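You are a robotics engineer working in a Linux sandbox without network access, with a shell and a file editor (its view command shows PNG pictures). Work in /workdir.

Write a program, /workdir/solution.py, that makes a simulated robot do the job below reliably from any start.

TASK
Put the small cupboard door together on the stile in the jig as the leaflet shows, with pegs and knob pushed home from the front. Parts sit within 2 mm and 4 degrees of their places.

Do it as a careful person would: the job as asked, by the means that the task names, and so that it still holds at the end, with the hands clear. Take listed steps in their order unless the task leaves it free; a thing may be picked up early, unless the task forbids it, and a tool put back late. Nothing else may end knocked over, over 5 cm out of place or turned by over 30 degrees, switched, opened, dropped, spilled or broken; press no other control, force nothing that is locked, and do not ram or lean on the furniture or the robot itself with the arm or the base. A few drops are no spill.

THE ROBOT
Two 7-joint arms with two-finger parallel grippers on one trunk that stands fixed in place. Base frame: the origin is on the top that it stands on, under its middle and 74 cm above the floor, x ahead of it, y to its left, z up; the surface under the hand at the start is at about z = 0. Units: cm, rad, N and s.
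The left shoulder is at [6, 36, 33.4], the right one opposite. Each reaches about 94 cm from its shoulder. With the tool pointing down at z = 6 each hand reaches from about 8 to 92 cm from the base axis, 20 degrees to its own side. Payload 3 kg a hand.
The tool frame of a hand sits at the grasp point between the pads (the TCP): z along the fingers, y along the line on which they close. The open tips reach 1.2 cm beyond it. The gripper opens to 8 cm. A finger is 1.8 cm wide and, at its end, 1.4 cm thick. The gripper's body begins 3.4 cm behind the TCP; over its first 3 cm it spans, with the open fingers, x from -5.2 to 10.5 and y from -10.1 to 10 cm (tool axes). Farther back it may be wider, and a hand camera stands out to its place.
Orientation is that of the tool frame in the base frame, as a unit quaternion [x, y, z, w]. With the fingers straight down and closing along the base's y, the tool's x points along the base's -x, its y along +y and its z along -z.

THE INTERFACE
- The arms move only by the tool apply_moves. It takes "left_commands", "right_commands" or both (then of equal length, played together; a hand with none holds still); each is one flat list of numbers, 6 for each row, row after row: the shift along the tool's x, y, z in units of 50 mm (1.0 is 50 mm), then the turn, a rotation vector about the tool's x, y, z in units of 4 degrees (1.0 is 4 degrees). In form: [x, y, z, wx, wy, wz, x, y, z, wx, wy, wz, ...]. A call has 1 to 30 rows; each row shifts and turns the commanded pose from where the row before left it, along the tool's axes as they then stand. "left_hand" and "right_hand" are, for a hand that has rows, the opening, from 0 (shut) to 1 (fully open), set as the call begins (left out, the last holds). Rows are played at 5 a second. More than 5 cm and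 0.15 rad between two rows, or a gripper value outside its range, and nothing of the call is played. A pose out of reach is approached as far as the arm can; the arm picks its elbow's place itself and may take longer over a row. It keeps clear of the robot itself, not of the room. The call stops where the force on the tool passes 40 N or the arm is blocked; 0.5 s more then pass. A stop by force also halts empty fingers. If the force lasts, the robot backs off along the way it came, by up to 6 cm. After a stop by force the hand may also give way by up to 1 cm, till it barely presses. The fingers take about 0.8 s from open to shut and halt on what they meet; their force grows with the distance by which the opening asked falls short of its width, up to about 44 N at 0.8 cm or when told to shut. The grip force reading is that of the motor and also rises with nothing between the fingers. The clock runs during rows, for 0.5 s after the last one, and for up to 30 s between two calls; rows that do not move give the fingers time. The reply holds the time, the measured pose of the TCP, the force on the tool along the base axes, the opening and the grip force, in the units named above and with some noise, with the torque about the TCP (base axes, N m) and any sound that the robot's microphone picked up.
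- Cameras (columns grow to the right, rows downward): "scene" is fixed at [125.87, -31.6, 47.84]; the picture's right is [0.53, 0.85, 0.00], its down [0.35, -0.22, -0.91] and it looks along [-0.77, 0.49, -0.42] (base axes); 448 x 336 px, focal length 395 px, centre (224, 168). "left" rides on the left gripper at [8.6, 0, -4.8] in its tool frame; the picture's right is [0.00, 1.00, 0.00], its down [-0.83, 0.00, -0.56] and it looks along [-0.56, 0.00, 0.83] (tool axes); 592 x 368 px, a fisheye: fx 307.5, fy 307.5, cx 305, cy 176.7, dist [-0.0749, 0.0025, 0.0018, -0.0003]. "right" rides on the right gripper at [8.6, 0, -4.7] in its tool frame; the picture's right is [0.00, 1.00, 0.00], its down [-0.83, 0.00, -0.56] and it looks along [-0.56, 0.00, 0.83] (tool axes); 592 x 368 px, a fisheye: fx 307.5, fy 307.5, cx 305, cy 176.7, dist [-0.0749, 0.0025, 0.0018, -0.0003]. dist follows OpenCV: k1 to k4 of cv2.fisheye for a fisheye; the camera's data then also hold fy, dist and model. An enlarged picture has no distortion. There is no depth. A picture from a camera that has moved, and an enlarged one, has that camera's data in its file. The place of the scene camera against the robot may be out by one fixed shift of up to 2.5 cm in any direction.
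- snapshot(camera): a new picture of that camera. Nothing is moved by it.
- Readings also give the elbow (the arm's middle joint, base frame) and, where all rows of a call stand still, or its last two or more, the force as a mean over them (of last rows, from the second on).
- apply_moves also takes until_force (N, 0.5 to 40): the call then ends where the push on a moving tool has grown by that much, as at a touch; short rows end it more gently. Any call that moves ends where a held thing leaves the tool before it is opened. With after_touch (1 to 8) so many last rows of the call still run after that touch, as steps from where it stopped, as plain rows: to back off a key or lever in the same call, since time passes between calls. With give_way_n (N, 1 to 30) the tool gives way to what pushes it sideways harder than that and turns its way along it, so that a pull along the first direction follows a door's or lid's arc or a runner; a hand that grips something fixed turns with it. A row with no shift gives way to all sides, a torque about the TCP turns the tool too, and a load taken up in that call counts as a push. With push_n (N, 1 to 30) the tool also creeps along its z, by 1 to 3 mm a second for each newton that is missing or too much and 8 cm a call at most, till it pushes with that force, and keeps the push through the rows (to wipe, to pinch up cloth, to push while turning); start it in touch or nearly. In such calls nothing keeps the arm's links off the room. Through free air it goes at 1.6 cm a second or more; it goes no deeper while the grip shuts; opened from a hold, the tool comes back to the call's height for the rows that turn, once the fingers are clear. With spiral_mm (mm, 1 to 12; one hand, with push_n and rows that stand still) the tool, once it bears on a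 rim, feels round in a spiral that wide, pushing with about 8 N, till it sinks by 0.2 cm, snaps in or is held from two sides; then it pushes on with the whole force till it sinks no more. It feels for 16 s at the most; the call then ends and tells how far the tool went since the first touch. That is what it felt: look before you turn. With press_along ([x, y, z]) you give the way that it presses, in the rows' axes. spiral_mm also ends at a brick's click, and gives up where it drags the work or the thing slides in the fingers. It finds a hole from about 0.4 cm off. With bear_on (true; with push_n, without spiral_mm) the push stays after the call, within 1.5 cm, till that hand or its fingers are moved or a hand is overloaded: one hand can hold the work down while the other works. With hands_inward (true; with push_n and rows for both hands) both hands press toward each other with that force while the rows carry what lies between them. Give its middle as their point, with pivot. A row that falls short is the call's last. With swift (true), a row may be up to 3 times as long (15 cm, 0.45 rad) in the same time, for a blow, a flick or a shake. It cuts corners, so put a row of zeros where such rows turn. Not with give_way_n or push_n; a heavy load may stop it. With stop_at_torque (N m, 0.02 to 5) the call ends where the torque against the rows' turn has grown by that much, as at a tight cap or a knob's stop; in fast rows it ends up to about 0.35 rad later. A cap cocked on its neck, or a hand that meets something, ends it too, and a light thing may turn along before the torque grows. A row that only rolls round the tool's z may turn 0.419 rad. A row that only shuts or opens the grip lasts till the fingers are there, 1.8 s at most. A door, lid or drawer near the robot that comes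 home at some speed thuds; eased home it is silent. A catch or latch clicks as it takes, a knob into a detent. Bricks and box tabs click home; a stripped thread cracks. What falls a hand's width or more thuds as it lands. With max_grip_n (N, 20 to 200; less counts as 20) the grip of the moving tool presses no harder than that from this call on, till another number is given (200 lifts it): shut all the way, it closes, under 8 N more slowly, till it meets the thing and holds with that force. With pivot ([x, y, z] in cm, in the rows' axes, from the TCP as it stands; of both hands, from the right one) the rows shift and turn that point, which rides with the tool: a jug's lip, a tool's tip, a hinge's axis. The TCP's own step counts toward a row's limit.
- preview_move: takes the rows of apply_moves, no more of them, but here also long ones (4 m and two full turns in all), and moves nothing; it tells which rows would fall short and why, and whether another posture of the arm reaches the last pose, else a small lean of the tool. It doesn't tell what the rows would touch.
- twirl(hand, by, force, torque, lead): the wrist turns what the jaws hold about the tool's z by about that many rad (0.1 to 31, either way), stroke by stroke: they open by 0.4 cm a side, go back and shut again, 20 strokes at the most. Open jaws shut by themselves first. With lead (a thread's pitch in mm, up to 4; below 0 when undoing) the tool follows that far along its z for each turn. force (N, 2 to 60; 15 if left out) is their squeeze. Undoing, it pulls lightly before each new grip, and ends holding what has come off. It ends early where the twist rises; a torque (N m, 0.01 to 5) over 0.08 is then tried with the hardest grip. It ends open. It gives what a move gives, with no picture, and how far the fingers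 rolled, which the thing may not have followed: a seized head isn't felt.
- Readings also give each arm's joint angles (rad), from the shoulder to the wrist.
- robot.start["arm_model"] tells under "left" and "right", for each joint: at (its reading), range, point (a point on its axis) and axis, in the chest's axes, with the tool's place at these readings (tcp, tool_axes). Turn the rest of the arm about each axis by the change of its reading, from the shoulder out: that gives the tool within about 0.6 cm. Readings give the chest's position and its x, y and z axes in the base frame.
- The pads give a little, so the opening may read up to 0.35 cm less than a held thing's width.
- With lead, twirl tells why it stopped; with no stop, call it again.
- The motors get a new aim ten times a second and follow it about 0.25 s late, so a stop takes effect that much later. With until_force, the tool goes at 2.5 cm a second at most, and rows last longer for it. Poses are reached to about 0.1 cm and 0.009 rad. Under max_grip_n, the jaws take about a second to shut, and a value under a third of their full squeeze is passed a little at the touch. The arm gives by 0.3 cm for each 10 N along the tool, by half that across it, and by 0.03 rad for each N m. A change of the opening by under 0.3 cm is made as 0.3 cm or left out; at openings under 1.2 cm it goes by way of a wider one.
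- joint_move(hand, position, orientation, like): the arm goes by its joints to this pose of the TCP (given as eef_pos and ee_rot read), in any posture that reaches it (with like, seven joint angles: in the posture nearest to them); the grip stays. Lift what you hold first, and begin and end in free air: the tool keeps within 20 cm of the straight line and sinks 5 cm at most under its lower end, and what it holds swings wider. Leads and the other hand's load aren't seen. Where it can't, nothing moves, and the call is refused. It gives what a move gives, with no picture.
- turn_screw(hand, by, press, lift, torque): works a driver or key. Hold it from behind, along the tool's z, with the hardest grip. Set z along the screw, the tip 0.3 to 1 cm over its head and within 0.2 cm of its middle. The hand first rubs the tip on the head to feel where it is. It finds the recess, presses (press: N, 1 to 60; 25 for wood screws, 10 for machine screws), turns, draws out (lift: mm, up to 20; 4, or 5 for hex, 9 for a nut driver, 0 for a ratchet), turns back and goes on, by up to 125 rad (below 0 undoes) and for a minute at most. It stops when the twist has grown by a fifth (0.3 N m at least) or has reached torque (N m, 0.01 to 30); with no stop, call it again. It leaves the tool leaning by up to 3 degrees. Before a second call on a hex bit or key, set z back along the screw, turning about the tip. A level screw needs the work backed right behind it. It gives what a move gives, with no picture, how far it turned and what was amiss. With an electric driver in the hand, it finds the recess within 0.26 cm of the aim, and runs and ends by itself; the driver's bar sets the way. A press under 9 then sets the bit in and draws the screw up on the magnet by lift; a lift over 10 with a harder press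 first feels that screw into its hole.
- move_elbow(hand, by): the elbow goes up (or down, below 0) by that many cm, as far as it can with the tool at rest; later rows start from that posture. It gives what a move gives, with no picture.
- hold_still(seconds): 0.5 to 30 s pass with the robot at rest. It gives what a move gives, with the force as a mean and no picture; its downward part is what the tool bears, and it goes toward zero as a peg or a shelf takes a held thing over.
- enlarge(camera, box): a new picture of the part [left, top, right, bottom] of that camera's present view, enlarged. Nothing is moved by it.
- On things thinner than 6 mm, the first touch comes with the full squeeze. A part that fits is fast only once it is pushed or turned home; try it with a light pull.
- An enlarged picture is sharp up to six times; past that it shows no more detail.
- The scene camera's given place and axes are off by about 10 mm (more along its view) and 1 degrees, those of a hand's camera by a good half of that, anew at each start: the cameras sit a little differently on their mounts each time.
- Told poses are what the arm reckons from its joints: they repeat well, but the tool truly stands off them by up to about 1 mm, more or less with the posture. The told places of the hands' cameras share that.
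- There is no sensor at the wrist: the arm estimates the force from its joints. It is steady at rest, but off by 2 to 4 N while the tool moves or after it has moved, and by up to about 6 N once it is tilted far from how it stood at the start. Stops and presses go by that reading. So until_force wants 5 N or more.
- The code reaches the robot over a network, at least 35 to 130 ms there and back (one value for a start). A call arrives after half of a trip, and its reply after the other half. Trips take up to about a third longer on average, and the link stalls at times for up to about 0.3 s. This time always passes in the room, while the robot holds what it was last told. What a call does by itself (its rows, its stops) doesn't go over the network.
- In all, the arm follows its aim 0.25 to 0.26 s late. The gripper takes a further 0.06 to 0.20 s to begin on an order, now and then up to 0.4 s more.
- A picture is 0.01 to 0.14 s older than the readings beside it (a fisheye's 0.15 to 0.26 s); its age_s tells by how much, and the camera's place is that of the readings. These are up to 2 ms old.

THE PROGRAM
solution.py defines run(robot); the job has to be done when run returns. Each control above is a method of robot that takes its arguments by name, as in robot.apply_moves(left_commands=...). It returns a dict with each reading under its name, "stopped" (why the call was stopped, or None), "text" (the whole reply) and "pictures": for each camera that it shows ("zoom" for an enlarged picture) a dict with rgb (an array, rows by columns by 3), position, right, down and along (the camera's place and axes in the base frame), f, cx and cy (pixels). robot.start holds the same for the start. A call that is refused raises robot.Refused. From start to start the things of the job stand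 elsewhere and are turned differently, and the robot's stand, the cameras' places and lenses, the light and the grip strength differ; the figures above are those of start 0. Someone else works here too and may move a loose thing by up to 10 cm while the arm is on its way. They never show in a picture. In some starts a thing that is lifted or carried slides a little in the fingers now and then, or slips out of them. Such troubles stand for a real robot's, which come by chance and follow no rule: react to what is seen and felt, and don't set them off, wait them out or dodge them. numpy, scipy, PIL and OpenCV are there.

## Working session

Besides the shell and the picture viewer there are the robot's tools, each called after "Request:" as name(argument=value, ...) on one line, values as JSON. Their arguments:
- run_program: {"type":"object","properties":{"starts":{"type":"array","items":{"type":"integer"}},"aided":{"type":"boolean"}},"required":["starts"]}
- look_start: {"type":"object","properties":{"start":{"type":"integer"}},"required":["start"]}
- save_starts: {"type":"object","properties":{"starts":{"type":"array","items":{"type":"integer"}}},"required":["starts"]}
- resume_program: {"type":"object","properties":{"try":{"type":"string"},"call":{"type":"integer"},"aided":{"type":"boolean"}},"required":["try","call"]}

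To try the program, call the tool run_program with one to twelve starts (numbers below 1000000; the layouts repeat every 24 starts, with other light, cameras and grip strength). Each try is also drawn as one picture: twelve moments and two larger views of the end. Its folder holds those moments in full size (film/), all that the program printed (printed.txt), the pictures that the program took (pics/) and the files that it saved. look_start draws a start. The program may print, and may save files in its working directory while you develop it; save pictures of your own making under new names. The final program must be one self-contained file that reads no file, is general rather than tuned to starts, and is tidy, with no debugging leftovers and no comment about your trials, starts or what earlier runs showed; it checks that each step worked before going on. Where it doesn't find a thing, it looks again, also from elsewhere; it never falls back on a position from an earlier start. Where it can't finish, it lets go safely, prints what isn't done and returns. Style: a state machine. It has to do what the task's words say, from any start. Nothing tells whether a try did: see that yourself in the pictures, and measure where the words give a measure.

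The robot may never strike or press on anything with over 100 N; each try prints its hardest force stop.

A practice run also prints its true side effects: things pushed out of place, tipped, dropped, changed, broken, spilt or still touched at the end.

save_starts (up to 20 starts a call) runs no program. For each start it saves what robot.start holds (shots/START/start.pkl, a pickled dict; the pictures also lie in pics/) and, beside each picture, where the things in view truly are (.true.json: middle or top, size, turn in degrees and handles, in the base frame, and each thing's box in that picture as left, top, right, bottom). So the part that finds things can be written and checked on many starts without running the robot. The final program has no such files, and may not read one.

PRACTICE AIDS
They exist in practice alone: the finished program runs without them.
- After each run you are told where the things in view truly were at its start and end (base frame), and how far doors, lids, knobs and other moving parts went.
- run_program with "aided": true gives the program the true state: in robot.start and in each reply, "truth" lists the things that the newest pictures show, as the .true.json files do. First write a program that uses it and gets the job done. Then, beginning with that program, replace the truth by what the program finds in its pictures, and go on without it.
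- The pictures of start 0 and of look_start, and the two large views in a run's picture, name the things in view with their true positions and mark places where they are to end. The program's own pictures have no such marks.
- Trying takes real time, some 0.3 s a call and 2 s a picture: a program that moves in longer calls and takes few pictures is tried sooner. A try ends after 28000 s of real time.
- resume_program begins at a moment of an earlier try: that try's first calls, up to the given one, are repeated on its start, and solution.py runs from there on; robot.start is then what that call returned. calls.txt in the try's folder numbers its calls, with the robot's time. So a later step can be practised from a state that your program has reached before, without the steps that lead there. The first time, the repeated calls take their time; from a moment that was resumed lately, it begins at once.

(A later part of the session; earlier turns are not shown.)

```bash
cd /workdir; cat src/f_find.py src/h_door.py
```

```text
# ----------------------------------------------------------------------------
# Finding things
# ----------------------------------------------------------------------------
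def on_table(places):
    """Poses from rows of x, y and turn."""
    places = np.atleast_2d(places)
    m = np.tile(np.eye(4), (len(places), 1, 1))
    m[:, 0, 0] = m[:, 1, 1] = np.cos(places[:, 2])
    m[:, 1, 0], m[:, 0, 1] = np.sin(places[:, 2]), -np.sin(places[:, 2])
    m[:, :2, 3] = places[:, :2]
    return m


def likeness(views, images, poses, points, pattern):
    """How well the images, read at the points of each pose, follow the pattern (-1 to 1)."""
    score = np.zeros(len(poses))
    for first in range(0, len(poses), 2000):
        part = poses[first:first + 2000]
        world = points @ part[:, :3, :3].transpose(0, 2, 1) + part[:, None, :3, 3]
        total, weight = 0, 0.35 * len(points)
        for view, image in zip(views, images):
            pixels, seen = view.project(world)
            values = view.pick(image, pixels)
            count = np.maximum(seen.sum(axis=1), 1)
            a = (values - ((values * seen).sum(axis=1) / count)[:, None]) * seen
            b = (pattern - ((pattern * seen).sum(axis=1) / count)[:, None]) * seen
            total += count * (a * b).sum(axis=1) / np.sqrt(
                ((a * a).sum(axis=1) + 0.002 * count) * ((b * b).sum(axis=1) + 0.05 * count))
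            weight += count
        score[first:first + 2000] = total / weight
    return score


def climb(score, places, spread, rng, rounds=7, width=20):
    """The best place near the most promising ones, and its score."""
    values = score(places)
    for k in range(rounds):
        best = np.argsort(-values)[:max(3, width - 4 * k)]
        trials = np.repeat(places[best], 30, axis=0)
        trials += rng.normal(size=trials.shape) * spread * 0.7 ** k
        places, values = np.vstack([places[best], trials]), np.concatenate([values[best], score(trials)])
    return places[values.argmax()], values.max()


def edge_maps(view, reach):
    """For four directions, how near each pixel is to an edge across that direction (0 to 1)."""
    right, down = (cv2.Sobel(view.layers, cv2.CV_32F, k, 1 - k, scale=0.25) for k in (1, 0))
    maps = []
    for angle in np.arange(4) * math.pi / 4:
        across = norm(math.cos(angle) * right + math.sin(angle) * down, axis=2)
        aslant = norm(math.cos(angle) * down - math.sin(angle) * right, axis=2)
        edge = (across > FAINT + 0.015) & (across > 1.3 * aslant)
        maps.append(np.exp(-cv2.distanceTransform((~edge).astype(np.uint8), cv2.DIST_L2, 3) / reach))
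    return np.array(maps)


def seek(views, body, pivot, spread, slack, around, rng):
    """Search round the body's pose, so far in the pivot's frame, and fit it where its edges match best.

    Returns the share of its edge points that lie on an edge.
    """
    start, screens, probes = body.pose, boxes_of(set(around) | {body}), []
    for view in views:
        points, normals = view.outline(body, screens, 80)
        if len(points) > 10:
            directions = np.round(np.arctan2(normals[:, 1], normals[:, 0]) / (math.pi / 4)).astype(int) % 4
            probes.append((view, points, directions, edge_maps(view, 0.15 * view.f / norm(body.middle - view.eye))))

    def score(steps):
        poses, total = pivot @ twist(steps) @ inv(pivot) @ start, np.zeros(len(steps))
        for view, points, directions, maps in probes:
            pixels, seen = view.project(points @ poses[:, :3, :3].transpose(0, 2, 1) + poses[:, None, :3, 3])
            column, row = (np.where(seen[..., None], pixels, 0) + 0.5).astype(int).transpose(2, 0, 1)
            total += np.where(seen, maps[directions, row, column], 0.35).mean(axis=1)
        return total

    trials = []
    for wide in (0, 0.4, 1, 1):
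        step = np.zeros(6)
        if wide:
            step, _ = climb(score, wide * rng.uniform(-1, 1, (2500, 6)) * spread, 0.1 * np.array(spread), rng, 5)
        body.pose = pivot @ twist(step) @ inv(pivot) @ start
        share, count = fit(views, {body: (pivot, slack)}, around, reach=(0.3, 0.15, 0.08), count=150)[body]
        trials.append((share * min(1, count / 40), body.pose))
        if trials[-1][0] > 0.82:
            break
    share, body.pose = max(trials, key=lambda trial: trial[0])
    log("seek", body.kind, [round(t[0], 2) for t in trials], untwist(inv(pivot) @ body.pose @ inv(start) @ pivot))  # DBG
    return share


def find_board(views, rng, near=None):
    """The board's pose from its colours: blue within its rim, wood in the jig, cherry in the racks."""
    blue = np.vstack([grid(np.arange(-33, 34, 6), (-15, -5, 0, 10, 15), [DECK]),
                      grid((-33, 33), np.arange(-12, 13, 4), [DECK])])
    table = np.vstack([grid(np.arange(-33, 34, 4), (-19.5, 19.5), [DECK]),
                       grid((-37.5, 37.5), np.arange(-16, 17, 3), [DECK])])
    wood = np.vstack([grid(np.arange(-11, 12, 2), [5], [7.2]), grid(np.arange(-11, 12, 3), [-11], [3.4])])
    cherry = grid((23, 25, 27), (4, 11.5), (6, 9))
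    points = np.vstack([blue, table, wood, cherry])
    pattern = np.repeat([-1.0, 0.2, 1.0, 2.0], [len(blue), len(table), len(wood), len(cherry)])
    images = [cv2.GaussianBlur(np.clip(v.warmth, -0.45, 0.3), (0, 0), v.f / 200) for v in views]
    if near is None:
        places = grid(np.arange(20, 85, 3.5), np.arange(-45, 46, 3.5), np.arange(0, 360, 7.5) * DEG)
    else:
        places = grid(np.arange(-12, 13, 2), np.arange(-12, 13, 2), np.arange(-12, 13, 3) * DEG)
        places += near[0, 3], near[1, 3], math.atan2(near[1, 0], near[0, 0])
    place, score = climb(lambda p: likeness(views, images, on_table(p), points, pattern),
                         places, np.array([1.5, 1.5, 0.05]), rng)
    return on_table(place)[0], score


def find_leaflet(views, board, rng):
    """The leaflet behind the board: a white sheet against all that is round it."""
    rings = [np.vstack([grid(np.arange(-20, 21, 2), (-out, 29.7 + out), [0]),
                        grid((-21 - out, 21 + out), np.arange(1, 29, 2), [0])]) for out in (-1.2, -0.4, 0.4, 1.2)]
    points = carry(LEAFLET_SLOPE, np.vstack(rings))
    pattern = np.repeat([1.0, -1.0], len(points) // 2)
    images = [cv2.GaussianBlur(np.log(v.light + 12) + np.minimum(v.warmth, 0.08), (0, 0), v.f / 200) for v in views]
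    places = grid(np.arange(-24, 25, 2), np.arange(14, 42, 1.5), np.arange(-30, 31, 4) * DEG)
    place, score = climb(lambda p: likeness(views, images, board.pose @ on_table(p), points, pattern),
                         places, np.array([1.0, 1.0, 0.03]), rng)
    return board.pose @ on_table(place)[0], score


class Hull:
    """Where in space all pictures show wood that belongs to no known body.

    The floor is as warm as wood, so only wood seen against the board, the table round it or,
    for less, the leaflet counts as proof.
    """

    def __init__(self, views, board, known):
        self.views, self.board, self.maps = views, board, []
        self.solids = boxes_of(known) + Boxes.span(both(99), both(99), (-9, 0)).at(board.pose)
        raised = boxes_of([b for b in known if b.kind != "leaflet"])
        raised = raised.only(raised.halves[:, 0] < 30).grown(0.05)
        ground = Boxes.span((-56, 48), (-21, 36), (-0.1, 0)).at(board.pose)
        for view in views:
            shown = view.valid & ~view.covered(raised + view.robot_boxes)
            paper = view.covered(boxes_of([b for b in known if b.kind == "leaflet"]))
            pale = view.blue(board, known) + 0.26
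            if (paper & shown).sum() > 2000:
                pale = np.where(paper, np.clip(np.percentile(view.warmth[paper & shown], 35), pale, pale + 0.08), pale)
            wood = np.clip((view.warmth - pale) / 0.1, 0, 1)
            doubt = np.log(0.2 + 0.8 * cv2.dilate(wood, np.ones((2, 2))))
            proof = np.where(paper, 0.3, view.covered(ground))
            self.maps.append((np.dstack([doubt, proof, np.ones_like(proof)]) * shown[..., None]).astype(np.float32))

    def at(self, points, enough=2):
        """How sure the pictures are of wood at each point (0 to 1), if so many proofs are enough."""
        total = 0
        for view, image in zip(self.views, self.maps):
            pixels, seen = view.project(points)
            total = total + seen[..., None] * view.pick(image, pixels)
        return np.exp(total[..., 0]) * np.minimum(total[..., 1] / enough, 1) * np.clip((total[..., 2] - 1) / 2, 0, 1)

    def filling(self, poses, inner, outer=None):
        """How well a shape with these inner and outer points fills the hull at each pose."""
        spots = inner @ poses[:, :3, :3].transpose(0, 2, 1) + poses[:, None, :3, 3]
        if outer is None:
            return self.at(spots).mean(axis=1)
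        flat = spots.reshape(-1, 3)
        near = self.solids.only(self.solids.distances(flat[::97]).min(axis=1) < 2)
        free = (near.distances(flat).min(axis=0, initial=1) > -0.05).reshape(spots.shape[:2])
        return (self.at(spots) * free).mean(axis=1) - 0.6 * self.filling(poses, outer)

    def lumps(self, near, within, step):
        """The connected parts of the hull within so far from a point, as lists of points, the surest first."""
        middle = carry(inv(self.board.pose), near)
        cells = [np.arange(max(m - within, low), min(m + within, high), step)
                 for m, low, high in zip(middle, (-52, -22), (46, 36))]
        points = carry(self.board.pose, np.stack(np.meshgrid(*cells, np.arange(0.5, 16, step)), axis=-1))
        inside = self.at(points) > 0.4
        inside[inside] = self.solids.distances(points[inside]).min(axis=0) > 0.25
        labels, count = ndimage.label(inside, np.ones((3, 3, 3)))
        return sorted((points[labels == k + 1] for k in range(count)),
                      key=lambda lump: -np.sort(self.at(lump, len(self.views)))[-50:].sum())

    def guesses(self, shape, lump, rng):
        """The likeliest poses of the shape in a lump."""
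        inner, outer = shape.probes(0.2, 60), shape.probes(-0.6, 40)
        seeds = rng.permutation(lump)[:200]
        poses = np.tile(TURNS, (len(seeds), 1, 1))
        poses[:, :3, 3] = np.repeat(seeds, len(TURNS), axis=0)
        poses = poses[np.argsort(-self.filling(poses, 0.8 * inner[:3]))[:5000]]
        poses = poses[np.argsort(-self.filling(poses, inner[:20]))[:800]]
        scores, found = self.filling(poses, inner, outer), []
        for _ in range(4):
            start = poses[scores.argmax()]
            scores[(norm(poses[:, :3, 3] - start[:3, 3], axis=1) < 0.3 * norm(inner[0]))
                   & (np.abs(np.einsum("nab,ab->nb", poses[:, :3, :3], start[:3, :3])).min(axis=1) > 0.8)] = -1
            best, score = climb(lambda p: self.filling(start @ twist(p), inner, outer), np.zeros((1, 6)),
                                np.array([0.4, 0.4, 0.4, 0.1, 0.1, 0.1]), rng, 6, 4)
            if score > 0.35:
                found.append(start @ twist(best))
        return found


TURNS = np.array([turn(Z, a) @ m for a in np.arange(0, 360, 12) * DEG for m in (np.eye(4), turn(X, 90 * DEG), turn(Y, 90 * DEG))]
                 + [pose(m) for m in Rotation.random(200, 1).as_matrix()])


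def levelled(m):
    """The pose tipped so that its most upright axis is plumb."""
    axis = m[:3, np.abs(m[2, :3]).argmax()]
    tip = Rotation.align_vectors([np.sign(axis[2]) * Z], [axis])[0].as_matrix()
    return pose(tip @ m[:3, :3], m[:3, 3])


def find_parts(kind, shape, wanted, views, board, known, rng, near=None, within=60):
    """Up to so many bodies of a shape, lying anyhow, that the known bodies do not account for."""
    extent = np.ptp(shape.edges[:, 0], axis=0)
    step = min(1.0, 0.2 * extent.max())
    found, hopeless = [], []
    while len(found) < wanted:
        hull = Hull(views, board, known + found)
        lumps = [lump for lump in hull.lumps(board.middle if near is None else near, within, step)
                 if len(lump) * step ** 3 > 0.12 * extent.prod() and not any(np.array_equal(lump, h) for h in hopeless)]
        for lump in lumps[:4]:
            trials = []
            for m in hull.guesses(shape, lump, rng):
                for start in (m, levelled(m), levelled(m) @ turn(np.eye(3)[extent.argmax()], 90 * DEG)):
                    body = Body(kind, shape, start)
                    share, count = fit(views, {body: [0.6, 0.6, 0.6, 0.15, 0.15, 0.15]}, known + found,
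                                       reach=(0.7, 0.35, 0.15), count=60)[body]
                    trials.append((share * min(1, count / 120), body))
                if max(t[0] for t in trials) > 0.72:
                    break
            share, body = max(trials, key=lambda t: t[0], default=(0, None))
            if share > 0.58:
                found.append(body)
                break
            hopeless.append(lump)
        else:
            break
    return found


# ----------------------------------------------------------------------------
# The door: its places in the leaflet's order, and the sorting of the rails
# ----------------------------------------------------------------------------
HALF_TURNS = [np.eye(4)] + [turn(axis, math.pi) for axis in (X, Y, Z)]
ROLLS = [turn(Y, a * DEG) for a in range(-90, 91, 15)]


# For each kind of part: its way in, how far it goes in, how far its leading end is ahead of its origin,
# the half size of a picture of that end, and a step aside from which its own hand's camera sees its place.
Fitting = collections.namedtuple("Fitting", "inward depth lead window aside")
FITTINGS = {"rail": Fitting(-Z, 2.4, 6.9, (4.5, 2, 3.5), (0, 0, 1)),
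            "panel": Fitting(-Z, 11.95, 5.05, (6.5, 2, 4), (0, -2, 0)),
            "stile": Fitting(-Z, 2.4, 1.6, (13, 2, 4), (0, -5, 0)),
            "peg": Fitting(Y, SHANK, SHANK, (2.5, 3, 2.5), (0, -1, 2.5)),
            "knob": Fitting(Y, SHANK, SHANK, (2.5, 3.5, 2.5), (0, -1, 3))}


class Slot:
    """The place of one part in the hinge stile's frame.

    The part may sit there in any of the turns, and goes into the parts in the host slots.
    """

    def __init__(self, name, kind, hinge, place, turns, hosts=()):
        self.name, self.kind, self.hinge, self.place, self.turns, self.hosts = name, kind, hinge, place, turns, hosts
        self.inward, self.depth, self.lead, self.window, self.aside = FITTINGS[kind]
        self.is_pin = turns is ROLLS
        self.corners = np.outer(JOINTS[::2] if kind == "stile" else [0], X)
        self.viewing = 26 if kind == "stile" else 13 if self.is_pin else 18
        self.pinched = self.is_pin and bool(hosts)     # nothing backs the door up there
        self.part, self.plan, self.done, self.presses = None, None, False, 0

    @property
    def way(self):
        return self.pose[:3, :3] @ inv(self.place)[:3, :3] @ self.inward

    @property
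    def pose(self):
        """The place as the hosts now stand."""
        offsets = [untwist(inv(self.place) @ host.part.place @ inv(host.nearest(host.part.place)) @ self.place)
                   for host in self.hosts if host.part]
        return self.hinge.pose @ self.place @ twist(np.mean(offsets or [np.zeros(6)], axis=0))

    def nearest(self, m, place=None):
        """The place in the one of its turns that is nearest to m."""
        place = self.place if place is None else place
        if self.is_pin:
            return frame(place[:3, 1], m[:3, 2], place[:3, 3]) @ frame(Y, Z, (0, 0, 0))
        return min((place @ t for t in self.turns), key=lambda p: apart(p, m)[1])


def door_steps(hinge):
    middle = Slot("middle rail", "rail", hinge, shift(0, 0, 6.1), HALF_TURNS)
    ends = [Slot("end rail", "rail", hinge, shift(x, 0, 6.1) @ turn(Z, math.pi * (x > 0)), HALF_TURNS[:2])
            for x in JOINTS[::2]]
    panels = [Slot("panel", "panel", hinge, shift(x / 2, 0, 6.1), HALF_TURNS, (middle, end))
              for x, end in zip(JOINTS[::2], ends)]
    stile = Slot("knob stile", "stile", hinge, shift(0, 0, 12.2) @ turn(X, math.pi), HALF_TURNS[:1], [middle] + ends)
    pegs = [Slot("peg", "peg", hinge, shift(x, -1, z), ROLLS, hosts)
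            for z, hosts in ((HOLE, ()), (12.2 - HOLE, (stile,))) for x in JOINTS[::2]]
    knob = Slot("knob", "knob", hinge, shift(0, -1, 12.2 - HOLE), ROLLS, (stile,))
    return [[middle], ends, panels, [stile], pegs, [knob]]


GROOVE_SPOTS = grid(np.linspace(-0.85, 0.85, 18), np.linspace(-3.8, 3.8, 20))


def side_points(rail, side):
    """Points across and along one of the rail's narrow sides: (across, along, 3)."""
    return carry(rail.pose, np.insert(GROOVE_SPOTS, 0, 1.65 * side, axis=1)).reshape(18, 20, 3)


def side_in_sight(rail, side, eye, screens):
    """Along the side, where the eye sees the whole of its breadth, and how squarely."""
    points = side_points(rail, side)
    seen = ~screens.hide(eye, points.reshape(-1, 3)).reshape(18, 20).any(axis=0)
    sight = inv(rail.pose)[:3, :3] @ unit(eye - points.mean(axis=(0, 1)))
    return seen, side * sight[0]


def groove_evidence(view, rail, side, screens):
    """How much the view speaks for (up to 1) or against (down to -1) a groove: sharp steps across the side."""
    seen, square = side_in_sight(rail, side, view.eye, screens + view.robot_boxes)
    pixels, inside = view.project(side_points(rail, side))
    seen &= inside.all(axis=0)
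    if seen.sum() < 6 or square < 0.35 or norm(pixels[0, 10] - pixels[-1, 10]) < 22:
        return 0.0
    profile = np.median(np.log(view.pick(view.light, pixels[:, seen]) + 8), axis=1)
    step = np.abs(profile[5:-3] - profile[3:-5]).max()
    log("groove", side, round(float(step), 2), round(square, 2), seen.sum())  # DBG
    return float(np.clip(math.log((step + 1e-3) / 0.19) / 0.6, -1, 1))


def sort_rails(rails):
    """The likeliest middle rail with the grooved side of each of the others, and the lead of that reading."""
    readings = []
    for middle in rails:
        ends = [r for r in rails if r is not middle]
        for sides in itertools.product((0, 1), repeat=len(ends)):
            readings.append((middle.grooves.sum() + sum(r.grooves[s] for r, s in zip(ends, sides)),
                             middle, dict(zip(ends, sides))))
    readings.sort(key=lambda reading: -reading[0])
    return readings[0][1], readings[0][2], readings[0][0] - readings[1][0]
```

```bash
cd /workdir; cat src/g_grips.py
```

```text
# ----------------------------------------------------------------------------
# Ways to hold each kind of part, and the choice among them
# ----------------------------------------------------------------------------
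TIP = 1.2      # how far the fingertips reach beyond the tool's origin


class Grips:
    """Tool poses in a part's frame that close on one width, each with a cost.

    Grips that are not sure, being shallow or skewed, only serve to lay a part down elsewhere.
    """

    def __init__(self, shape, width, rows, sure=True):
        held = np.array([row[0] @ flip for row in rows for flip in (np.eye(4), turn(Z, math.pi))])
        costs = np.repeat([row[1] for row in rows], 2)
        keep = HAND.gaps(held, shape.boxes) > 0.25
        self.width, self.sure, self.tools, self.costs = width, sure, held[keep], costs[keep]


def pinch(closing, angle, at):
    """The tool at a point, closing along one axis and turned about it from pointing down."""
    return shift(*at) @ turn(closing, angle) @ frame(-Z, closing, (0, 0, 0))


def rail_grips():
    wide, flat, skewed, tenon = [], [], [], []
    for angle in np.arange(0, 360, 15) * DEG:
        side = np.sign(round(math.sin(angle), 3))
        for z, back in itertools.product((-3.8, -2, 0, 2, 3.8), (0, 0.45, 0.7) if side else (0,)):
            cost = 0.5 * back + 0.03 * z * z
            wide.append((pinch(X, angle, (0, -side * back, z)), cost))
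            flat.append((pinch(Y, angle, (side * 1.4 * back, 0, z)), cost))
    for side, roll in itertools.product((-1, 1), np.array([-24, -16, -11, -6, 0, 6, 11, 16, 24]) * DEG):
        for rows, closing, up, top, half, spots, bites in (
                (skewed, X, Y, 1.0, 1.6, (-3.8, -2, 0, 2, 3.8), (0.5, 0.75, 1.1)),
                (skewed, Y, X, 1.6, 1.0, (-3.8, -2, 0, 2, 3.8), (0.6, 1.1)),
                (tenon, X, Y, 0.4, 1.0, (-6.0, 6.0), (0.5, 0.75))):
            for z, bite in itertools.product(spots, bites):
                height = top - bite + TIP * math.cos(roll) - half * math.sin(abs(roll))
                taken = turn(Z, roll) @ frame(-side * up, closing, (0, 0, 0))
                rows.append((moved(taken, side * height * up + z * Z), 0.03 * z * z + 4 * abs(roll) + 2 / bite, 2 * half))
    return [Grips(RAIL, 3.2, wide), Grips(RAIL, 2.0, flat)] + [
        Grips(RAIL, width, [row[:2] for row in skewed + tenon if row[2] == width], sure=False) for width in (2.0, 3.2)]


def panel_grips():
    return [Grips(PANEL, 1.3, [(turn(Y, half) @ pinch(Y, angle, (x, 0, z)), abs(angle) + 0.4 * abs(x) + z - 3)
                               for half, x, z, angle in grid((0, math.pi), (-1, 0, 1), (3, 3.6), np.arange(-30, 31, 10) * DEG)])]


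def stile_grips():
    return [Grips(KNOB_STILE, 2.0, [(pinch(Y, math.pi + angle, (x, 0, -0.4)), abs(angle) + 0.2 * abs(x))
                                    for x in (-3, 0, 3) for angle in np.array([-30, -15, 0, 15, 30]) * DEG])]


def pin_grips(shape, width, middle):
    """The fingers' foremost corner stays just behind the shoulder, level with the axis."""
    costed = []
    for roll, tilt in itertools.product(np.arange(0, 360, 15) * DEG, np.array([30, 35, 40, 50, 60]) * DEG):
        ahead, under = 0.9 * math.cos(tilt) + 1.2 * math.sin(tilt), 1.2 * math.cos(tilt) - 0.9 * math.sin(tilt)
        costed.append((turn(Y, roll) @ pinch(X, tilt, (0, middle - ahead, under - 0.15)), 0.0))
    return [Grips(shape, width, costed)]


class Part(Body):
    """A loose part of the door."""

    KINDS = {"stile": (KNOB_STILE, stile_grips()), "panel": (PANEL, panel_grips()), "rail": (RAIL, rail_grips()),
             "knob": (KNOB, pin_grips(KNOB, 2.2, -0.5)), "peg": (PEG, pin_grips(PEG, 1.3, 0.0))}

    def __init__(self, kind, place, base=None):
        shape, self.grips = self.KINDS[kind]
        super().__init__(kind, shape, place, base)
        self.slot, self.rest = None, place     # its slot in the door, and where on the board it was last at rest
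        self.grooves = np.zeros(2)            # evidence of a groove on a rail's -x and +x side
        self.moves = 0                        # how often it has been laid elsewhere


BACK = 7.0     # how far behind a grip the hand starts and ends
LIFT = 6.0     # how far a part is lifted
Hold = collections.namedtuple("Hold", "cost width gap tool sure")
Plan = collections.namedtuple("Plan", "cost arm hold target q_pick q_place")


def room_along(shell, tools, obstacles, *paths):
    """The least clearance of the shell at the poses and on straight paths from them."""
    room = shell.gaps(tools, obstacles)
    for path, share in itertools.product(paths, (0.2, 0.5, 1.0)):
        live = room > -0.4
        poses = tools[live].copy()
        poses[:, :3, 3] += share * np.broadcast_to(path, (len(tools), 3))[live]
        room[live] = np.minimum(room[live], shell.gaps(poses, obstacles))
    return room


def postures_along(rig, arm, tools, paths, obstacles):
    """For each tool pose, the posture at the end of its first path and how awkward it is (inf if out of reach)."""
    q, cost = rig.reachable(arm, tools, Boxes(), obstacles, 0.0, 6)
    cost += 0.05 * norm(q - arm.q, axis=1)
    for path in paths[::-1]:
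        goals = tools.copy()
        goals[:, :3, 3] += path
        outer, ok = arm.chain.solve(goals, q, 12)
        ok &= (arm.chain.room(outer) > 0.12) & (outer[:, 3] > 0.55)
        cost[~(ok & (rig.clearance(arm, outer, Boxes(), obstacles) > 0))] = np.inf
    return outer, cost


def holds_for(part, obstacles, sure):
    """The ways to take the part where it lies."""
    holds = []
    if room_along(part.shape.boxes, moved(part.pose, 0.5 * Z)[None], obstacles, LIFT * Z)[0] < -0.3:
        return holds
    for grips in part.grips:
        left = np.full(len(grips.costs), grips.sure or not sure)
        for spare, extra in ((2.2, 0), (1.4, 0.3), (0.8, 0.8)):
            gap = min(8.0, grips.width + spare)
            picks = part.pose @ grips.tools[left]
            room = room_along(HAND.grown(0.25) + fingers(gap), picks, obstacles, -BACK * picks[:, :3, 2], LIFT * Z)
            room[fingers(gap).gaps(grips.tools[left], part.shape.boxes) < 0.15] = 0
            for k, free in zip(np.nonzero(left)[0], room):
                if free > 0.12:
                    cost = grips.costs[k] + extra + 1.5 * max(0.4 - free, 0)
                    holds.append(Hold(cost, grips.width, gap, grips.tools[k], grips.sure))
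                    left[k] = False
    return holds


def choose(rig, part, targets, arrival, liking=None, sure=True):
    """The best plan that takes the part to one of the target poses, the last stretch being arrival; or None.

    liking gives a further cost from the tool poses and the targets.
    """
    obstacles = rig.room + boxes_of([b for b in rig.bodies if b is not part])
    held = part.base in rig.arms
    holds = [part.base.hold._replace(tool=inv(part.place))] if held else holds_for(part, obstacles, sure)
    if not holds or not len(targets):
        return None
    h, t = grid(range(len(holds)), range(len(targets))).astype(int).T
    targets = np.asarray(targets)
    picks = (part.pose @ np.array([hold.tool for hold in holds]))[h]
    places = targets[t] @ np.array([hold.tool for hold in holds])[h]
    widths, costs = np.array([(hold.width, hold.cost) for hold in holds])[h].T
    costs += liking(places, targets[t]) if liking else 0
    for width in set(widths):
        live = (widths == width) & (places[:, 2, 2] < 0.3) & np.isfinite(costs)
        room = room_along(HAND.grown(0.25) + fingers(width + 0.9), places[live], obstacles,
                          -BACK * places[live, :3, 2], -arrival)
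        costs[live] += np.where(room > 0.05, 1.5 * np.maximum(0.4 - room, 0), np.inf)
    order = [k for k in np.argsort(costs) if np.isfinite(costs[k]) and places[k, 2, 2] < 0.3]
    best = None
    for first in range(0, min(len(order), 600), 50):
        batch = order[first:first + 50]
        if best and costs[batch[0]] + 0.8 > best.cost:
            break
        for arm in [part.base] if held else rig.arms:
            q_pick, one = np.tile(arm.q, (len(batch), 1)), 0
            if not held:
                q_pick, one = postures_along(rig, arm, picks[batch], [-BACK * picks[batch, :3, 2], LIFT * Z], obstacles)
            q_place, two = postures_along(rig, arm, places[batch], [-arrival, -BACK * places[batch, :3, 2]], obstacles)
            total = costs[batch] + one + two + 0.1 * norm(q_pick - q_place, axis=1)
            k = total.argmin()
            if total[k] < (best.cost if best else np.inf):
                best = Plan(total[k], arm, holds[h[batch[k]]], targets[t[batch[k]]], q_pick[k], q_place[k])
    return best


def free_spots(rig, board, rail):
    """Poses of a rail lying flat on the board with room for a leaning hand, the roomiest and nearest first."""
    obstacles = rig.room + boxes_of([b for b in rig.bodies if b is not rail])
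    obstacles = obstacles.only(obstacles.poses[:, 2, 3] + obstacles.halves[:, 2] > DECK + 0.5)
    places = grid(np.arange(-33, 22, 1.5), np.arange(-14, 15, 2), np.arange(0, 180, 15) * DEG)
    spots = board.pose @ on_table(places) @ shift(z=DECK + 1) @ turn(X, 90 * DEG)
    spots = spots[RAIL.boxes.gaps(spots, obstacles) > 1.2]
    ends = np.stack([carry(inv(board.pose), (spots @ shift(z=z))[:, :3, 3]) for z in (-3, 3)])
    spots = spots[(np.abs(ends[..., :2]) < [34, 15.5]).all(axis=(0, 2))]
    room = np.zeros(len(spots))
    for grip in (pinch(X, -60 * DEG, (0, 0.7, 0)), pinch(X, -120 * DEG, (0, 0.7, 0)) @ turn(Z, math.pi)):
        room += np.clip((HAND + fingers(5.4)).gaps(spots @ grip, obstacles), -0.2, 1.0)
    order = np.argsort(0.02 * norm(spots[:, :3, 3] - rail.middle, axis=1) - room)
    chosen = []
    for spot in spots[order[room[order] > 0.3]]:
        if len(chosen) < 8 and all(norm(spot[:3, 3] - c[:3, 3]) > 5 or abs(spot[:3, 2] @ c[:3, 2]) < 0.8 for c in chosen):
            chosen.append(spot)
    return chosen


Slide = collections.namedtuple("Slide", "cost arm tool target q")
PRESS_GAP = 3.6


def choose_slide(rig, board, rail):
    """A plan to press on a lying rail with both fingertips and slide it to where it can be taken; or None."""
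    obstacles = rig.room + boxes_of([b for b in rig.bodies if b is not rail])
    start, level = rail.pose, np.abs(rail.pose[2, :2]).argmax()
    if abs(start[2, level]) < 0.98:
        return None
    half, up = (1.6, 1.0)[level], np.sign(start[2, level]) * np.eye(3)[level]
    walls = obstacles.only(obstacles.poses[:, 2, 3] + obstacles.halves[:, 2] > start[2, 3] - half + 0.5)
    moves = grid(np.arange(-30, 31, 2), np.arange(-8, 9), np.arange(-60, 61, 15) * DEG)
    moves[:, :2] = moves[:, :2] @ board.pose[:2, :2].T

    def along(moves, share):
        return shift(*rail.middle) @ on_table(share * moves) @ shift(*-rail.middle) @ start

    def borne(poses):
        spots = np.abs(carry(inv(board.pose), [(poses @ shift(z=z))[:, :3, 3] for z in (-2.5, 2.5)])[..., :2])
        return (np.minimum([35, 17] - spots, 1.5).min(axis=(0, 2)) if start[2, 3] - half > DECK / 2
                else np.minimum([50, 34] - spots, 1.5).min(axis=(0, 2)))

    shares = np.linspace(1, 0.1, 10)
    free, firm = RAIL.boxes.gaps(start[None], walls)[0], borne(start[None])[0]
    for share in shares:
        poses = along(moves, share)
        moves = moves[(RAIL.boxes.gaps(poses, walls) > min(0.6, free - 0.1 + 0.7 * share))
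                      & (borne(poses) > min(1.0, firm - 0.1))]
    grips = [frame(-up, side * np.eye(3)[1 - level], 0.45 * up + z * Z) for side in (-1, 1) for z in (-3.5, 0, 3.5)]
    room = np.sum([np.clip((HAND + fingers(5.4)).gaps(along(moves, 1) @ g, obstacles), 0, 0.6) for g in grips], axis=0)
    costs = 0.1 * norm(moves[:, :2], axis=1) + 2 * np.abs(moves[:, 2]) - room
    order = [k for k in np.argsort(costs) if room[k] > 0.9][:80]
    moves, costs, plans = moves[order], costs[order], []
    for side, lean, arm in itertools.product((-1, 1), (0, -0.25, 0.25, -0.5, 0.5), rig.arms):
        tool = frame(-up, side * Z, half * up) @ turn(Y, lean) @ shift(-0.9 * np.sign(lean), 0, -TIP)
        shell = HAND + fingers(PRESS_GAP)
        if not len(moves) or room_along(shell, (start @ tool)[None], obstacles, -BACK * (start @ tool)[:3, 2])[0] < 0.5:
            continue
        q, cost = postures_along(rig, arm, (start @ tool)[None], [-BACK * (start @ tool)[:3, 2]], obstacles)
        total, now = costs + cost[0] + 2 * abs(lean), np.repeat(q, len(moves), axis=0)
        for share in shares[::-1]:
            live = np.isfinite(total)
            if live.any():
                now[live], ok = arm.chain.solve(along(moves[live], share) @ tool, now[live], 10)
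                ok &= (arm.chain.room(now[live]) > 0.12) & (rig.clearance(arm, now[live], shell, obstacles) > 0.5)
                total[live] += np.where(ok, 0, np.inf)
        k = total.argmin()
        if np.isfinite(total[k]):
            plans.append(Slide(total[k], arm, tool, along(moves[k:k + 1], 1)[0], q[0]))
    return min(plans, key=lambda plan: plan.cost, default=None)
```

```bash
cd /workdir; cat src/i_bench.py
```

```text
# ----------------------------------------------------------------------------
# The bench: what the pictures have shown of the things on the table
# ----------------------------------------------------------------------------
# Pairs of an eye and what it looks at, in the board frame.
SURVEY = {"right": [((-25, 2, 42), (-22, 2, 2)), ((-44, 8, 33), (-22, -2, 2)), ((-16, 26, 44), (-14, 8, 2)),
                    ((-8, 8, 44), (-2, 28, 12))],
          "left": [((2, -6, 42), (-12, 0, 2)), ((-22, -32, 30), (-22, -8, 3)), ((-2, 14, 40), (-14, 8, 2)),
                   ((16, -28, 32), (12, -4, 3))]}

# How far a fit may move each kind of thing: three shifts and three turns.
HAND_MOUNT = [0.6, 0.6, 1.0, 0.012, 0.012, 0.012]
SCENE_MOUNT = [1.5, 1.5, 2.5, 0.02, 0.02, 0.02]
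FREE = [1, 1, 1, 0.03, 0.03, 0.03]
STEADY = [0.04, 0.04, 0.04, 0.001, 0.001, 0.001]
SWAY = [0.05, 0.05, 0.05, 0.001, 0.001, 0.001]
NEARBY = [0.15, 0.15, 0.15, 0.004, 0.004, 0.004]
ON_BOARD = [0.05, 0.05, 0.02, 0.003, 0.003, 0.003]
IN_JOINT = [0.03, 0.03, 0.02, 0.012, 0.012, 0.012]
LOOSE = [0.3, 0.3, 0.2, 0.04, 0.04, 0.06]
IN_HAND = [0.3, 0.05, 0.3, 0.01, 0.06, 0.01]
ASKEW = [0.3, 0.3, 0.3, 0.1, 0.1, 0.1]


class Lost:
    """A part that has to be looked for, near a point or anywhere."""

    def __init__(self, kind, near):
        self.kind, self.near = kind, near


def directions(headings, heights):
    return np.array([[math.cos(a) * math.cos(e), math.sin(a) * math.cos(e), math.sin(e)]
                     for a, e in grid(headings, heights) * DEG])


def around(body, margin=1.0):
    """The corners of a box round the body."""
    ends = body.shape.edges[:, :2].reshape(-1, 3)
    return carry(body.pose, grid(*np.transpose([ends.min(axis=0) - margin, ends.max(axis=0) + margin])))


class Bench:
    """The board, the door and the loose parts, and the ways to look at them.

    The board is fitted anew wherever a hand works, which takes up that arm's own error there;
    home is its pose from the survey.
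    """

    def __init__(self, rig):
        self.rig, self.rng = rig, rig.rng
        self.board, self.home = Body("board", BOARD, np.eye(4)), None
        self.hinge, self.hinge_home = Body("hinge stile", HINGE_STILE, HINGE_AT, self.board), HINGE_AT
        self.leaflet = Body("leaflet", LEAFLET, np.eye(4))
        self.steps = door_steps(self.hinge)
        self.slots = [slot for step in self.steps for slot in step]
        self.bodies = rig.bodies = [self.board, self.hinge]
        self.bodies += [Part(kind, place, self.board) for kind, places in RACKS.items() for place in places]
        self.lost = [Lost("rail", None) for _ in JOINTS]
        self.views, self.found = [], False

    def loose(self, *kinds):
        return [b for b in self.bodies if isinstance(b, Part) and b.base is self.board and b.kind in (kinds or Part.KINDS)]

    def others(self, body):
        return boxes_of([b for b in self.bodies if b is not body])

    def reset(self):
        """Put board and door back as the survey found them."""
        self.board.pose, self.hinge.place = self.home, self.hinge_home
        for slot in self.slots:
            if slot.done:
                slot.part.place = slot.nearest(slot.part.place)

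    def lose(self, part, near):
        if part.slot:
            part.slot.part, part.slot.done = None, False
        self.bodies.remove(part)
        self.lost.append(Lost(part.kind, near))

    # -- the whole table -----------------------------------------------------
    def tour(self, stations, span):
        """Pictures from the stations, taken from above all that may stand on the table, and of the span."""
        rig, views = self.rig, []
        rig.unseen = Boxes.span((-45, 38), both(24), (0, 16)).at(self.board.pose)
        if self.leaflet not in self.bodies:
            rig.unseen += Boxes.span(both(35), (17, 55), (0, 27)).at(self.board.pose)
        for arm in rig.arms:
            rig.park(arm, unless_above=30)
        for arm in rig.arms[::-1]:
            own = []
            for eye, target in stations[arm.name]:
                offsets = np.vstack([np.zeros(3), 6 * np.eye(3), -6 * np.eye(3)[:2], 8 * self.rng.normal(size=(3, 3))])
                q, cost = rig.viewpoint(arm, carry(self.board.pose, target), carry(self.board.pose, eye + offsets),
                                        0.15 * norm(offsets, axis=1), own)
                if np.isfinite(cost):
                    rig.travel(arm, q)
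                    own.append(rig.picture(arm, carry(arm.pose @ CAMERA_MOUNT, grid((-7.2, 7.2), (-7.8, 5.5), [10]))))
            rig.park(arm)
            views += own
        rig.unseen = Boxes()
        return views + [rig.picture(None, carry(self.board.pose, points)) for points in span]

    def mounts(self, views, sway):
        rig = self.rig
        return {rig.left.lens: HAND_MOUNT, rig.right.lens: HAND_MOUNT, rig.scene_lens: SCENE_MOUNT,
                **dict.fromkeys(views, sway)}

    def survey(self):
        """Find the board, how the cameras sit, the leaflet and the lost parts. Tells whether the board was found."""
        rig = self.rig
        if self.home is None:
            cameras = {"left": rig.left, "right": rig.right, "scene": None}
            self.board.pose, _ = find_board([rig.view_of(p, cameras[name]) for name, p in rig.cameras.items()], self.rng)
        views = self.views = self.tour(SURVEY, [grid((-42, end), (-22, 24), (0, 10)) for end in (36, 2)])
        self.board.pose, _ = find_board(views, self.rng, self.board.pose)
        marks = [self.hinge] + self.loose("stile", "panel") + [s.part for s in self.slots if s.part and not s.is_pin]
        slack = {self.board: [3, 3, 0.05, 0.001, 0.001, 0.1], **dict.fromkeys(marks)}
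        fit(views, {**slack, **self.mounts([], None)}, rough=(3, 2, 1.2), reach=(), count=200)
        fit(views, {**slack, **self.mounts(views, FREE)}, rough=(1.5, 1, 0.6), reach=(0.8, 0.5, 0.3, 0.2), count=200)
        slack.update(dict.fromkeys(marks, ON_BOARD))
        shares = fit(views, {**slack, **self.mounts(views, STEADY)}, reach=(0.15, 0.1), count=200)
        log([untwist(l.fix) for l in self.mounts([], None)], [round(norm(v.sway[:3, 3]), 2) for v in views])  # DBG
        log("board", shares)  # DBG
        self.home, self.hinge_home = self.board.pose, self.hinge.place
        self.leaflet.pose, _ = find_leaflet(views, self.board, self.rng)
        if self.leaflet not in self.bodies:
            self.bodies.append(self.leaflet)
        fit(views, {self.leaflet: [1, 1, 0.01, 0.001, 0.001, 0.05]}, self.bodies, reach=(0.8, 0.4, 0.2))
        self.found = min(shares[self.board][0], shares[self.hinge][0]) > 0.65
        if self.found:
            self.identify(views)
        return self.found

    def calibrate(self):
        """Refine the cameras' mounts, the board and the parts with all pictures since the survey."""
        slack = {self.board: [0.3, 0.3, 0.05, 0.001, 0.001, 0.01], self.hinge: ON_BOARD}
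        slack.update(dict.fromkeys(self.loose("rail", "stile", "panel"), [0.2, 0.2, 0.2, 0.03, 0.03, 0.03]))
        fit(self.views, {**slack, **self.mounts(self.views, STEADY)}, self.bodies, reach=(0.4, 0.2, 0.1, 0.06), count=150)
        self.home, self.hinge_home, self.views = self.board.pose, self.hinge.place, []

    def identify(self, views):
        """Give up the loose parts that the views don't show in their places, and find the lost ones."""
        for part in self.loose():
            before = part.place
            share, count = fit(views, {part: LOOSE}, self.bodies, reach=(0.5, 0.25, 0.12), count=100)[part]
            if count > 30 and share < 0.5:
                log("missing", part.kind, round(share, 2), count)  # DBG
                self.lose(part, carry(self.board.pose, before[:3, 3]))
            elif count < 100:
                part.place = before
        for lost in sorted(self.lost, key=lambda lost: list(Part.KINDS).index(lost.kind)):
            for body in find_parts(lost.kind, Part.KINDS[lost.kind][0], 1, views, self.board, self.bodies, self.rng,
                                   lost.near, 60 if lost.near is None else 20):
                self.bodies.append(Part(lost.kind, inv(self.board.pose) @ body.pose, self.board))
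                self.lost.remove(lost)
                log("found", lost.kind, untwist(self.bodies[-1].place))  # DBG

    def search(self, near):
        """Look for the lost parts from all round a point."""
        spot = np.append(carry(inv(self.board.pose), near)[:2], 2.0)
        turned = self.rng.uniform(0, 60)
        ring = [spot + 32 * way for way in directions(turned + np.arange(0, 360, 72), [58])] + [spot + 32 * Z]
        ring.sort(key=lambda eye: carry(self.board.pose, eye)[1])
        stations = {"right": [(eye, spot) for eye in ring[:3]], "left": [(eye, spot) for eye in ring[3:]]}
        views = self.tour(stations, [spot + CORNERS * [16, 16, 6]])
        fit(views, {self.board: None, self.hinge: None, **dict.fromkeys(views, NEARBY)}, self.bodies, reach=(0.3, 0.15))
        keep(views[:3], self.bodies, "search")  # DBG
        self.identify(views)

    # -- one thing from near by ----------------------------------------------
    def look_at(self, target, eyes, penalties=None):
        """Bring the camera that does it most easily to one of the eyes; the arm, or None."""
        rig = self.rig
        choices = [(*rig.viewpoint(arm, target, eyes, penalties), arm) for arm in rig.arms if len(eyes)]
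        q, cost, arm = min(choices, key=lambda choice: choice[1], default=(None, np.inf, None))
        if not np.isfinite(cost):
            return None
        rig.park(rig.other(arm))
        rig.travel(arm, q)
        return arm

    def look(self, arm, points):
        """Enlarged pictures of the points by the arm's camera and the scene camera."""
        return [self.rig.picture(arm, points), self.rig.picture(None, points).ride(self.board, self.home)]

    def read_side(self, rail, side):
        """Look for a groove in one of a rail's narrow sides. Tells whether the rail is still there."""
        screens, scored = self.others(rail), []
        for eye in np.vstack([rail.middle + far * directions(range(0, 360, 20), (22, 33, 44, 55, 75)) for far in (22, 34)]):
            if side * (eye - rail.middle) @ rail.pose[:3, 0] > 0.4 * norm(eye - rail.middle):
                seen, square = side_in_sight(rail, side, eye, screens)
                if seen.sum() >= 8:
                    scored.append((3 * (1 - square) + 1.5 * (1 - seen.mean()) + 0.02 * norm(eye - rail.middle), eye))
        scored.sort(key=lambda s: s[0])
        scored = scored[:6] + scored[6:42:3]
        arm = self.look_at(rail.middle, np.array([s[1] for s in scored]), np.array([s[0] for s in scored]))
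        if arm is None:
            return True
        view = self.rig.picture(arm, around(rail))
        there = seek([view], rail, shift(*rail.middle), [1.2, 1.2, 0.2, 0.03, 0.03, 0.15], LOOSE, self.bodies, self.rng) > 0.6
        keep([view], self.bodies, "side")  # DBG
        if there:
            rail.grooves[int(side > 0)] += groove_evidence(view, rail, side, screens)
            self.views += [view] if self.views else []
        return there

    def fit_door(self, views, focus, reach, extra=None, slack=NEARBY):
        """Fit board and door, and the extra bodies with their slack, as they stand round the focus."""
        slack = {self.board: (focus, slack), self.hinge: ON_BOARD, views[1]: SWAY}
        for slot in self.slots:
            if slot.done and not slot.is_pin:
                slot.part.place = slot.nearest(slot.part.place)
                slack[slot.part] = (self.hinge.pose @ shift(slot.place[0, 3]), IN_JOINT)
        return fit(views, {**slack, **(extra or {})}, self.bodies, reach=reach)

    def align(self, views, focus):
        """Fit board and door afresh, from several starts across the hand camera's view. Gives the share that matches."""
        self.reset()
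        door = [self.hinge] + [slot.part for slot in self.slots if slot.done and not slot.is_pin]
        fit(views[1:], {self.board: None, **dict.fromkeys(door), views[1]: NEARBY}, self.bodies, reach=(0.4, 0.2, 0.1), count=150)
        trials = []
        for step in sorted(0.22 * grid((0, -1, 1), (0, -1, 1)), key=norm):
            self.board.pose = moved(self.home, views[0].pose[:3, :2] @ step)
            shares = fit(views[:1], {self.board: (focus, NEARBY), **dict.fromkeys(door)}, self.bodies,
                         reach=(0.2, 0.1, 0.06), count=120)
            drift = norm(carry(self.board.pose @ inv(self.home), focus[:3, 3]) - focus[:3, 3])
            trials.append((overall(shares.values()) - 0.2 * drift, self.board.pose))
            if trials[-1][0] > 0.87:
                break
        self.board.pose = max(trials, key=lambda trial: trial[0])[1]
        shares = self.fit_door(views, focus, (0.12, 0.08))
        log("align", [round(t[0], 2) for t in trials], round(overall(shares.values()), 2), carry(inv(self.home) @ self.board.pose @ inv(self.home), focus[:3, 3]) - carry(inv(self.home), focus[:3, 3]))  # DBG
        return overall(shares.values())

    def refit(self, part, arm, far=1.2, angle=0.15):
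        """Look at a loose part and fit it anew, so far from where it was. Tells whether it is there."""
        views, before = self.look(arm, around(part, far + 1)), part.place
        self.align(views, shift(*part.middle))
        share = seek(views, part, shift(*part.middle), [far, far, 0.2, 0.03, 0.03, angle], LOOSE, self.bodies, self.rng)
        if share > 0.5:
            share = self.fit_door(views, shift(*part.middle), (0.15, 0.1, 0.06), {part: LOOSE})[part][0]
        keep(views, self.bodies, "refit")  # DBG
        if share < 0.6:
            part.place = before
        return share >= 0.6

    def measure(self, arm, points, focus, afresh=True):
        """Fit the held part and the door together. Gives the shares of the part's and the door's edges that match."""
        part, views = arm.load, self.look(arm, points)
        slack = IN_HAND if arm.hold.sure else ASKEW
        before = self.board.place  # DBG
        if afresh:
            self.align(views, focus)
        if afresh or fit(views, {part: None}, self.bodies, reach=(0.1,))[part][0] < 0.6:
            if arm.hold.sure:
                part.place = twist(untwist(part.place @ arm.hold.tool) * [1, 0, 1, 0, 1, 0]) @ inv(arm.hold.tool)
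            seek(views, part, arm.pose, np.array(slack) * [4, 2, 4, 4, 6, 1], slack, self.bodies, self.rng)
        firm = 1 if afresh else 0.25
        shares = self.fit_door(views, focus, (0.12, 0.08, 0.05), {part: (arm.pose, firm * np.array(slack))},
                               firm * np.array(NEARBY))
        held, _ = shares.pop(part)
        log("measure", part.kind, round(held, 2), "door", round(overall(shares.values()), 2), "hand", untwist(part.place @ arm.hold.tool), "" if afresh else untwist(inv(before) @ self.board.place)[:3])  # DBG
        keep(views, self.bodies, "measure")  # DBG
        return held, overall(shares.values())

    def standing_out(self, slot, views):
        """How far the slot's part stands out of its place; None where the views don't show it there."""
        part, done, trials = slot.part, slot.done, []
        slot.done = False
        self.align(views, slot.pose)
        place, way = slot.nearest(part.pose, slot.pose), slot.way
        slack = (frame(way, X + Y + Z, place[:3, 3]), [0.03, 0.03, 0.2, 0.01, 0.01, 0.01])
        for out in (0, 0.25, 0.5, 0.8, 1.1, 1.5, 1.9, 2.3):
            part.pose = moved(place, -out * way)
            share, count = fit(views, {part: slack}, self.bodies, reach=(0.2, 0.1, 0.06), count=200)[part]
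            trials.append((share * min(1, count / 30), part.place))
        share, part.place = max(trials, key=lambda trial: trial[0])
        slot.done = done
        out = max((place[:3, 3] - carry(part.pose, p) + place[:3, :3] @ p) @ way for p in slot.corners)
        log("out", slot.name, round(out, 3), [round(t[0], 2) for t in trials])  # DBG
        keep(views, self.bodies, "verify")  # DBG
        return out if share > 0.45 else None

    def inspect(self, slot):
        """How far the slot's part stands out, seen from near by across its way in."""
        part, place = slot.part, slot.pose
        target = place[:3, 3] - (0.6 if slot.is_pin else 0) * slot.way
        ways = directions(range(180, 361, 15), (5, 20, 35, 50, 65, 80)) @ self.hinge.pose[:3, :3].T
        slant = np.abs(ways @ slot.way) if slot.is_pin else 1 - ways @ -self.hinge.pose[:3, 1]
        good = (slant > 0.15) & (slant < 0.6) if slot.is_pin else slant < 0.3
        eyes = np.vstack([target + far * slot.viewing * ways[good] for far in (1, 1.4)])
        costs = np.tile(3 * slant[good], 2) + 0.04 * norm(eyes - target, axis=1)
        free = [not self.others(part).grown(-0.1).hide(eye, target[None] - 0.7 * self.hinge.pose[:3, 1])[0] for eye in eyes]
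        order = [k for k in np.argsort(costs) if free[k]]
        order = order[:6] + order[6:48:3]
        arm = self.look_at(target, eyes[order], costs[order])
        if arm is None:
            raise Trouble(f"no camera gets a view of the {slot.name}")
        return self.standing_out(slot, self.look(arm, around(part, 2.0)))

    def review(self):
        """The slots whose parts do not show in their places in a picture of the whole door."""
        middle = self.hinge.pose @ shift(z=6.1)
        ways = directions(range(240, 301, 15), (35, 45, 55)) @ self.hinge.pose[:3, :3].T
        arm = self.look_at(middle[:3, 3], middle[:3, 3] + 28 * ways, 2 * np.abs(ways @ middle[:3, 0]))
        if arm is None:
            raise Trouble("no camera gets a view of the door")
        views = self.look(arm, carry(middle, CORNERS * [14, 4, 9]))
        self.align(views, middle)
        shares = fit(views[:1], {slot.part: IN_JOINT for slot in self.slots}, self.bodies, reach=(0.12, 0.08))
        log("review", shares)  # DBG
        keep(views, self.bodies, "review")  # DBG
        return [slot for slot in self.slots if shares[slot.part][0] < 0.4]
```

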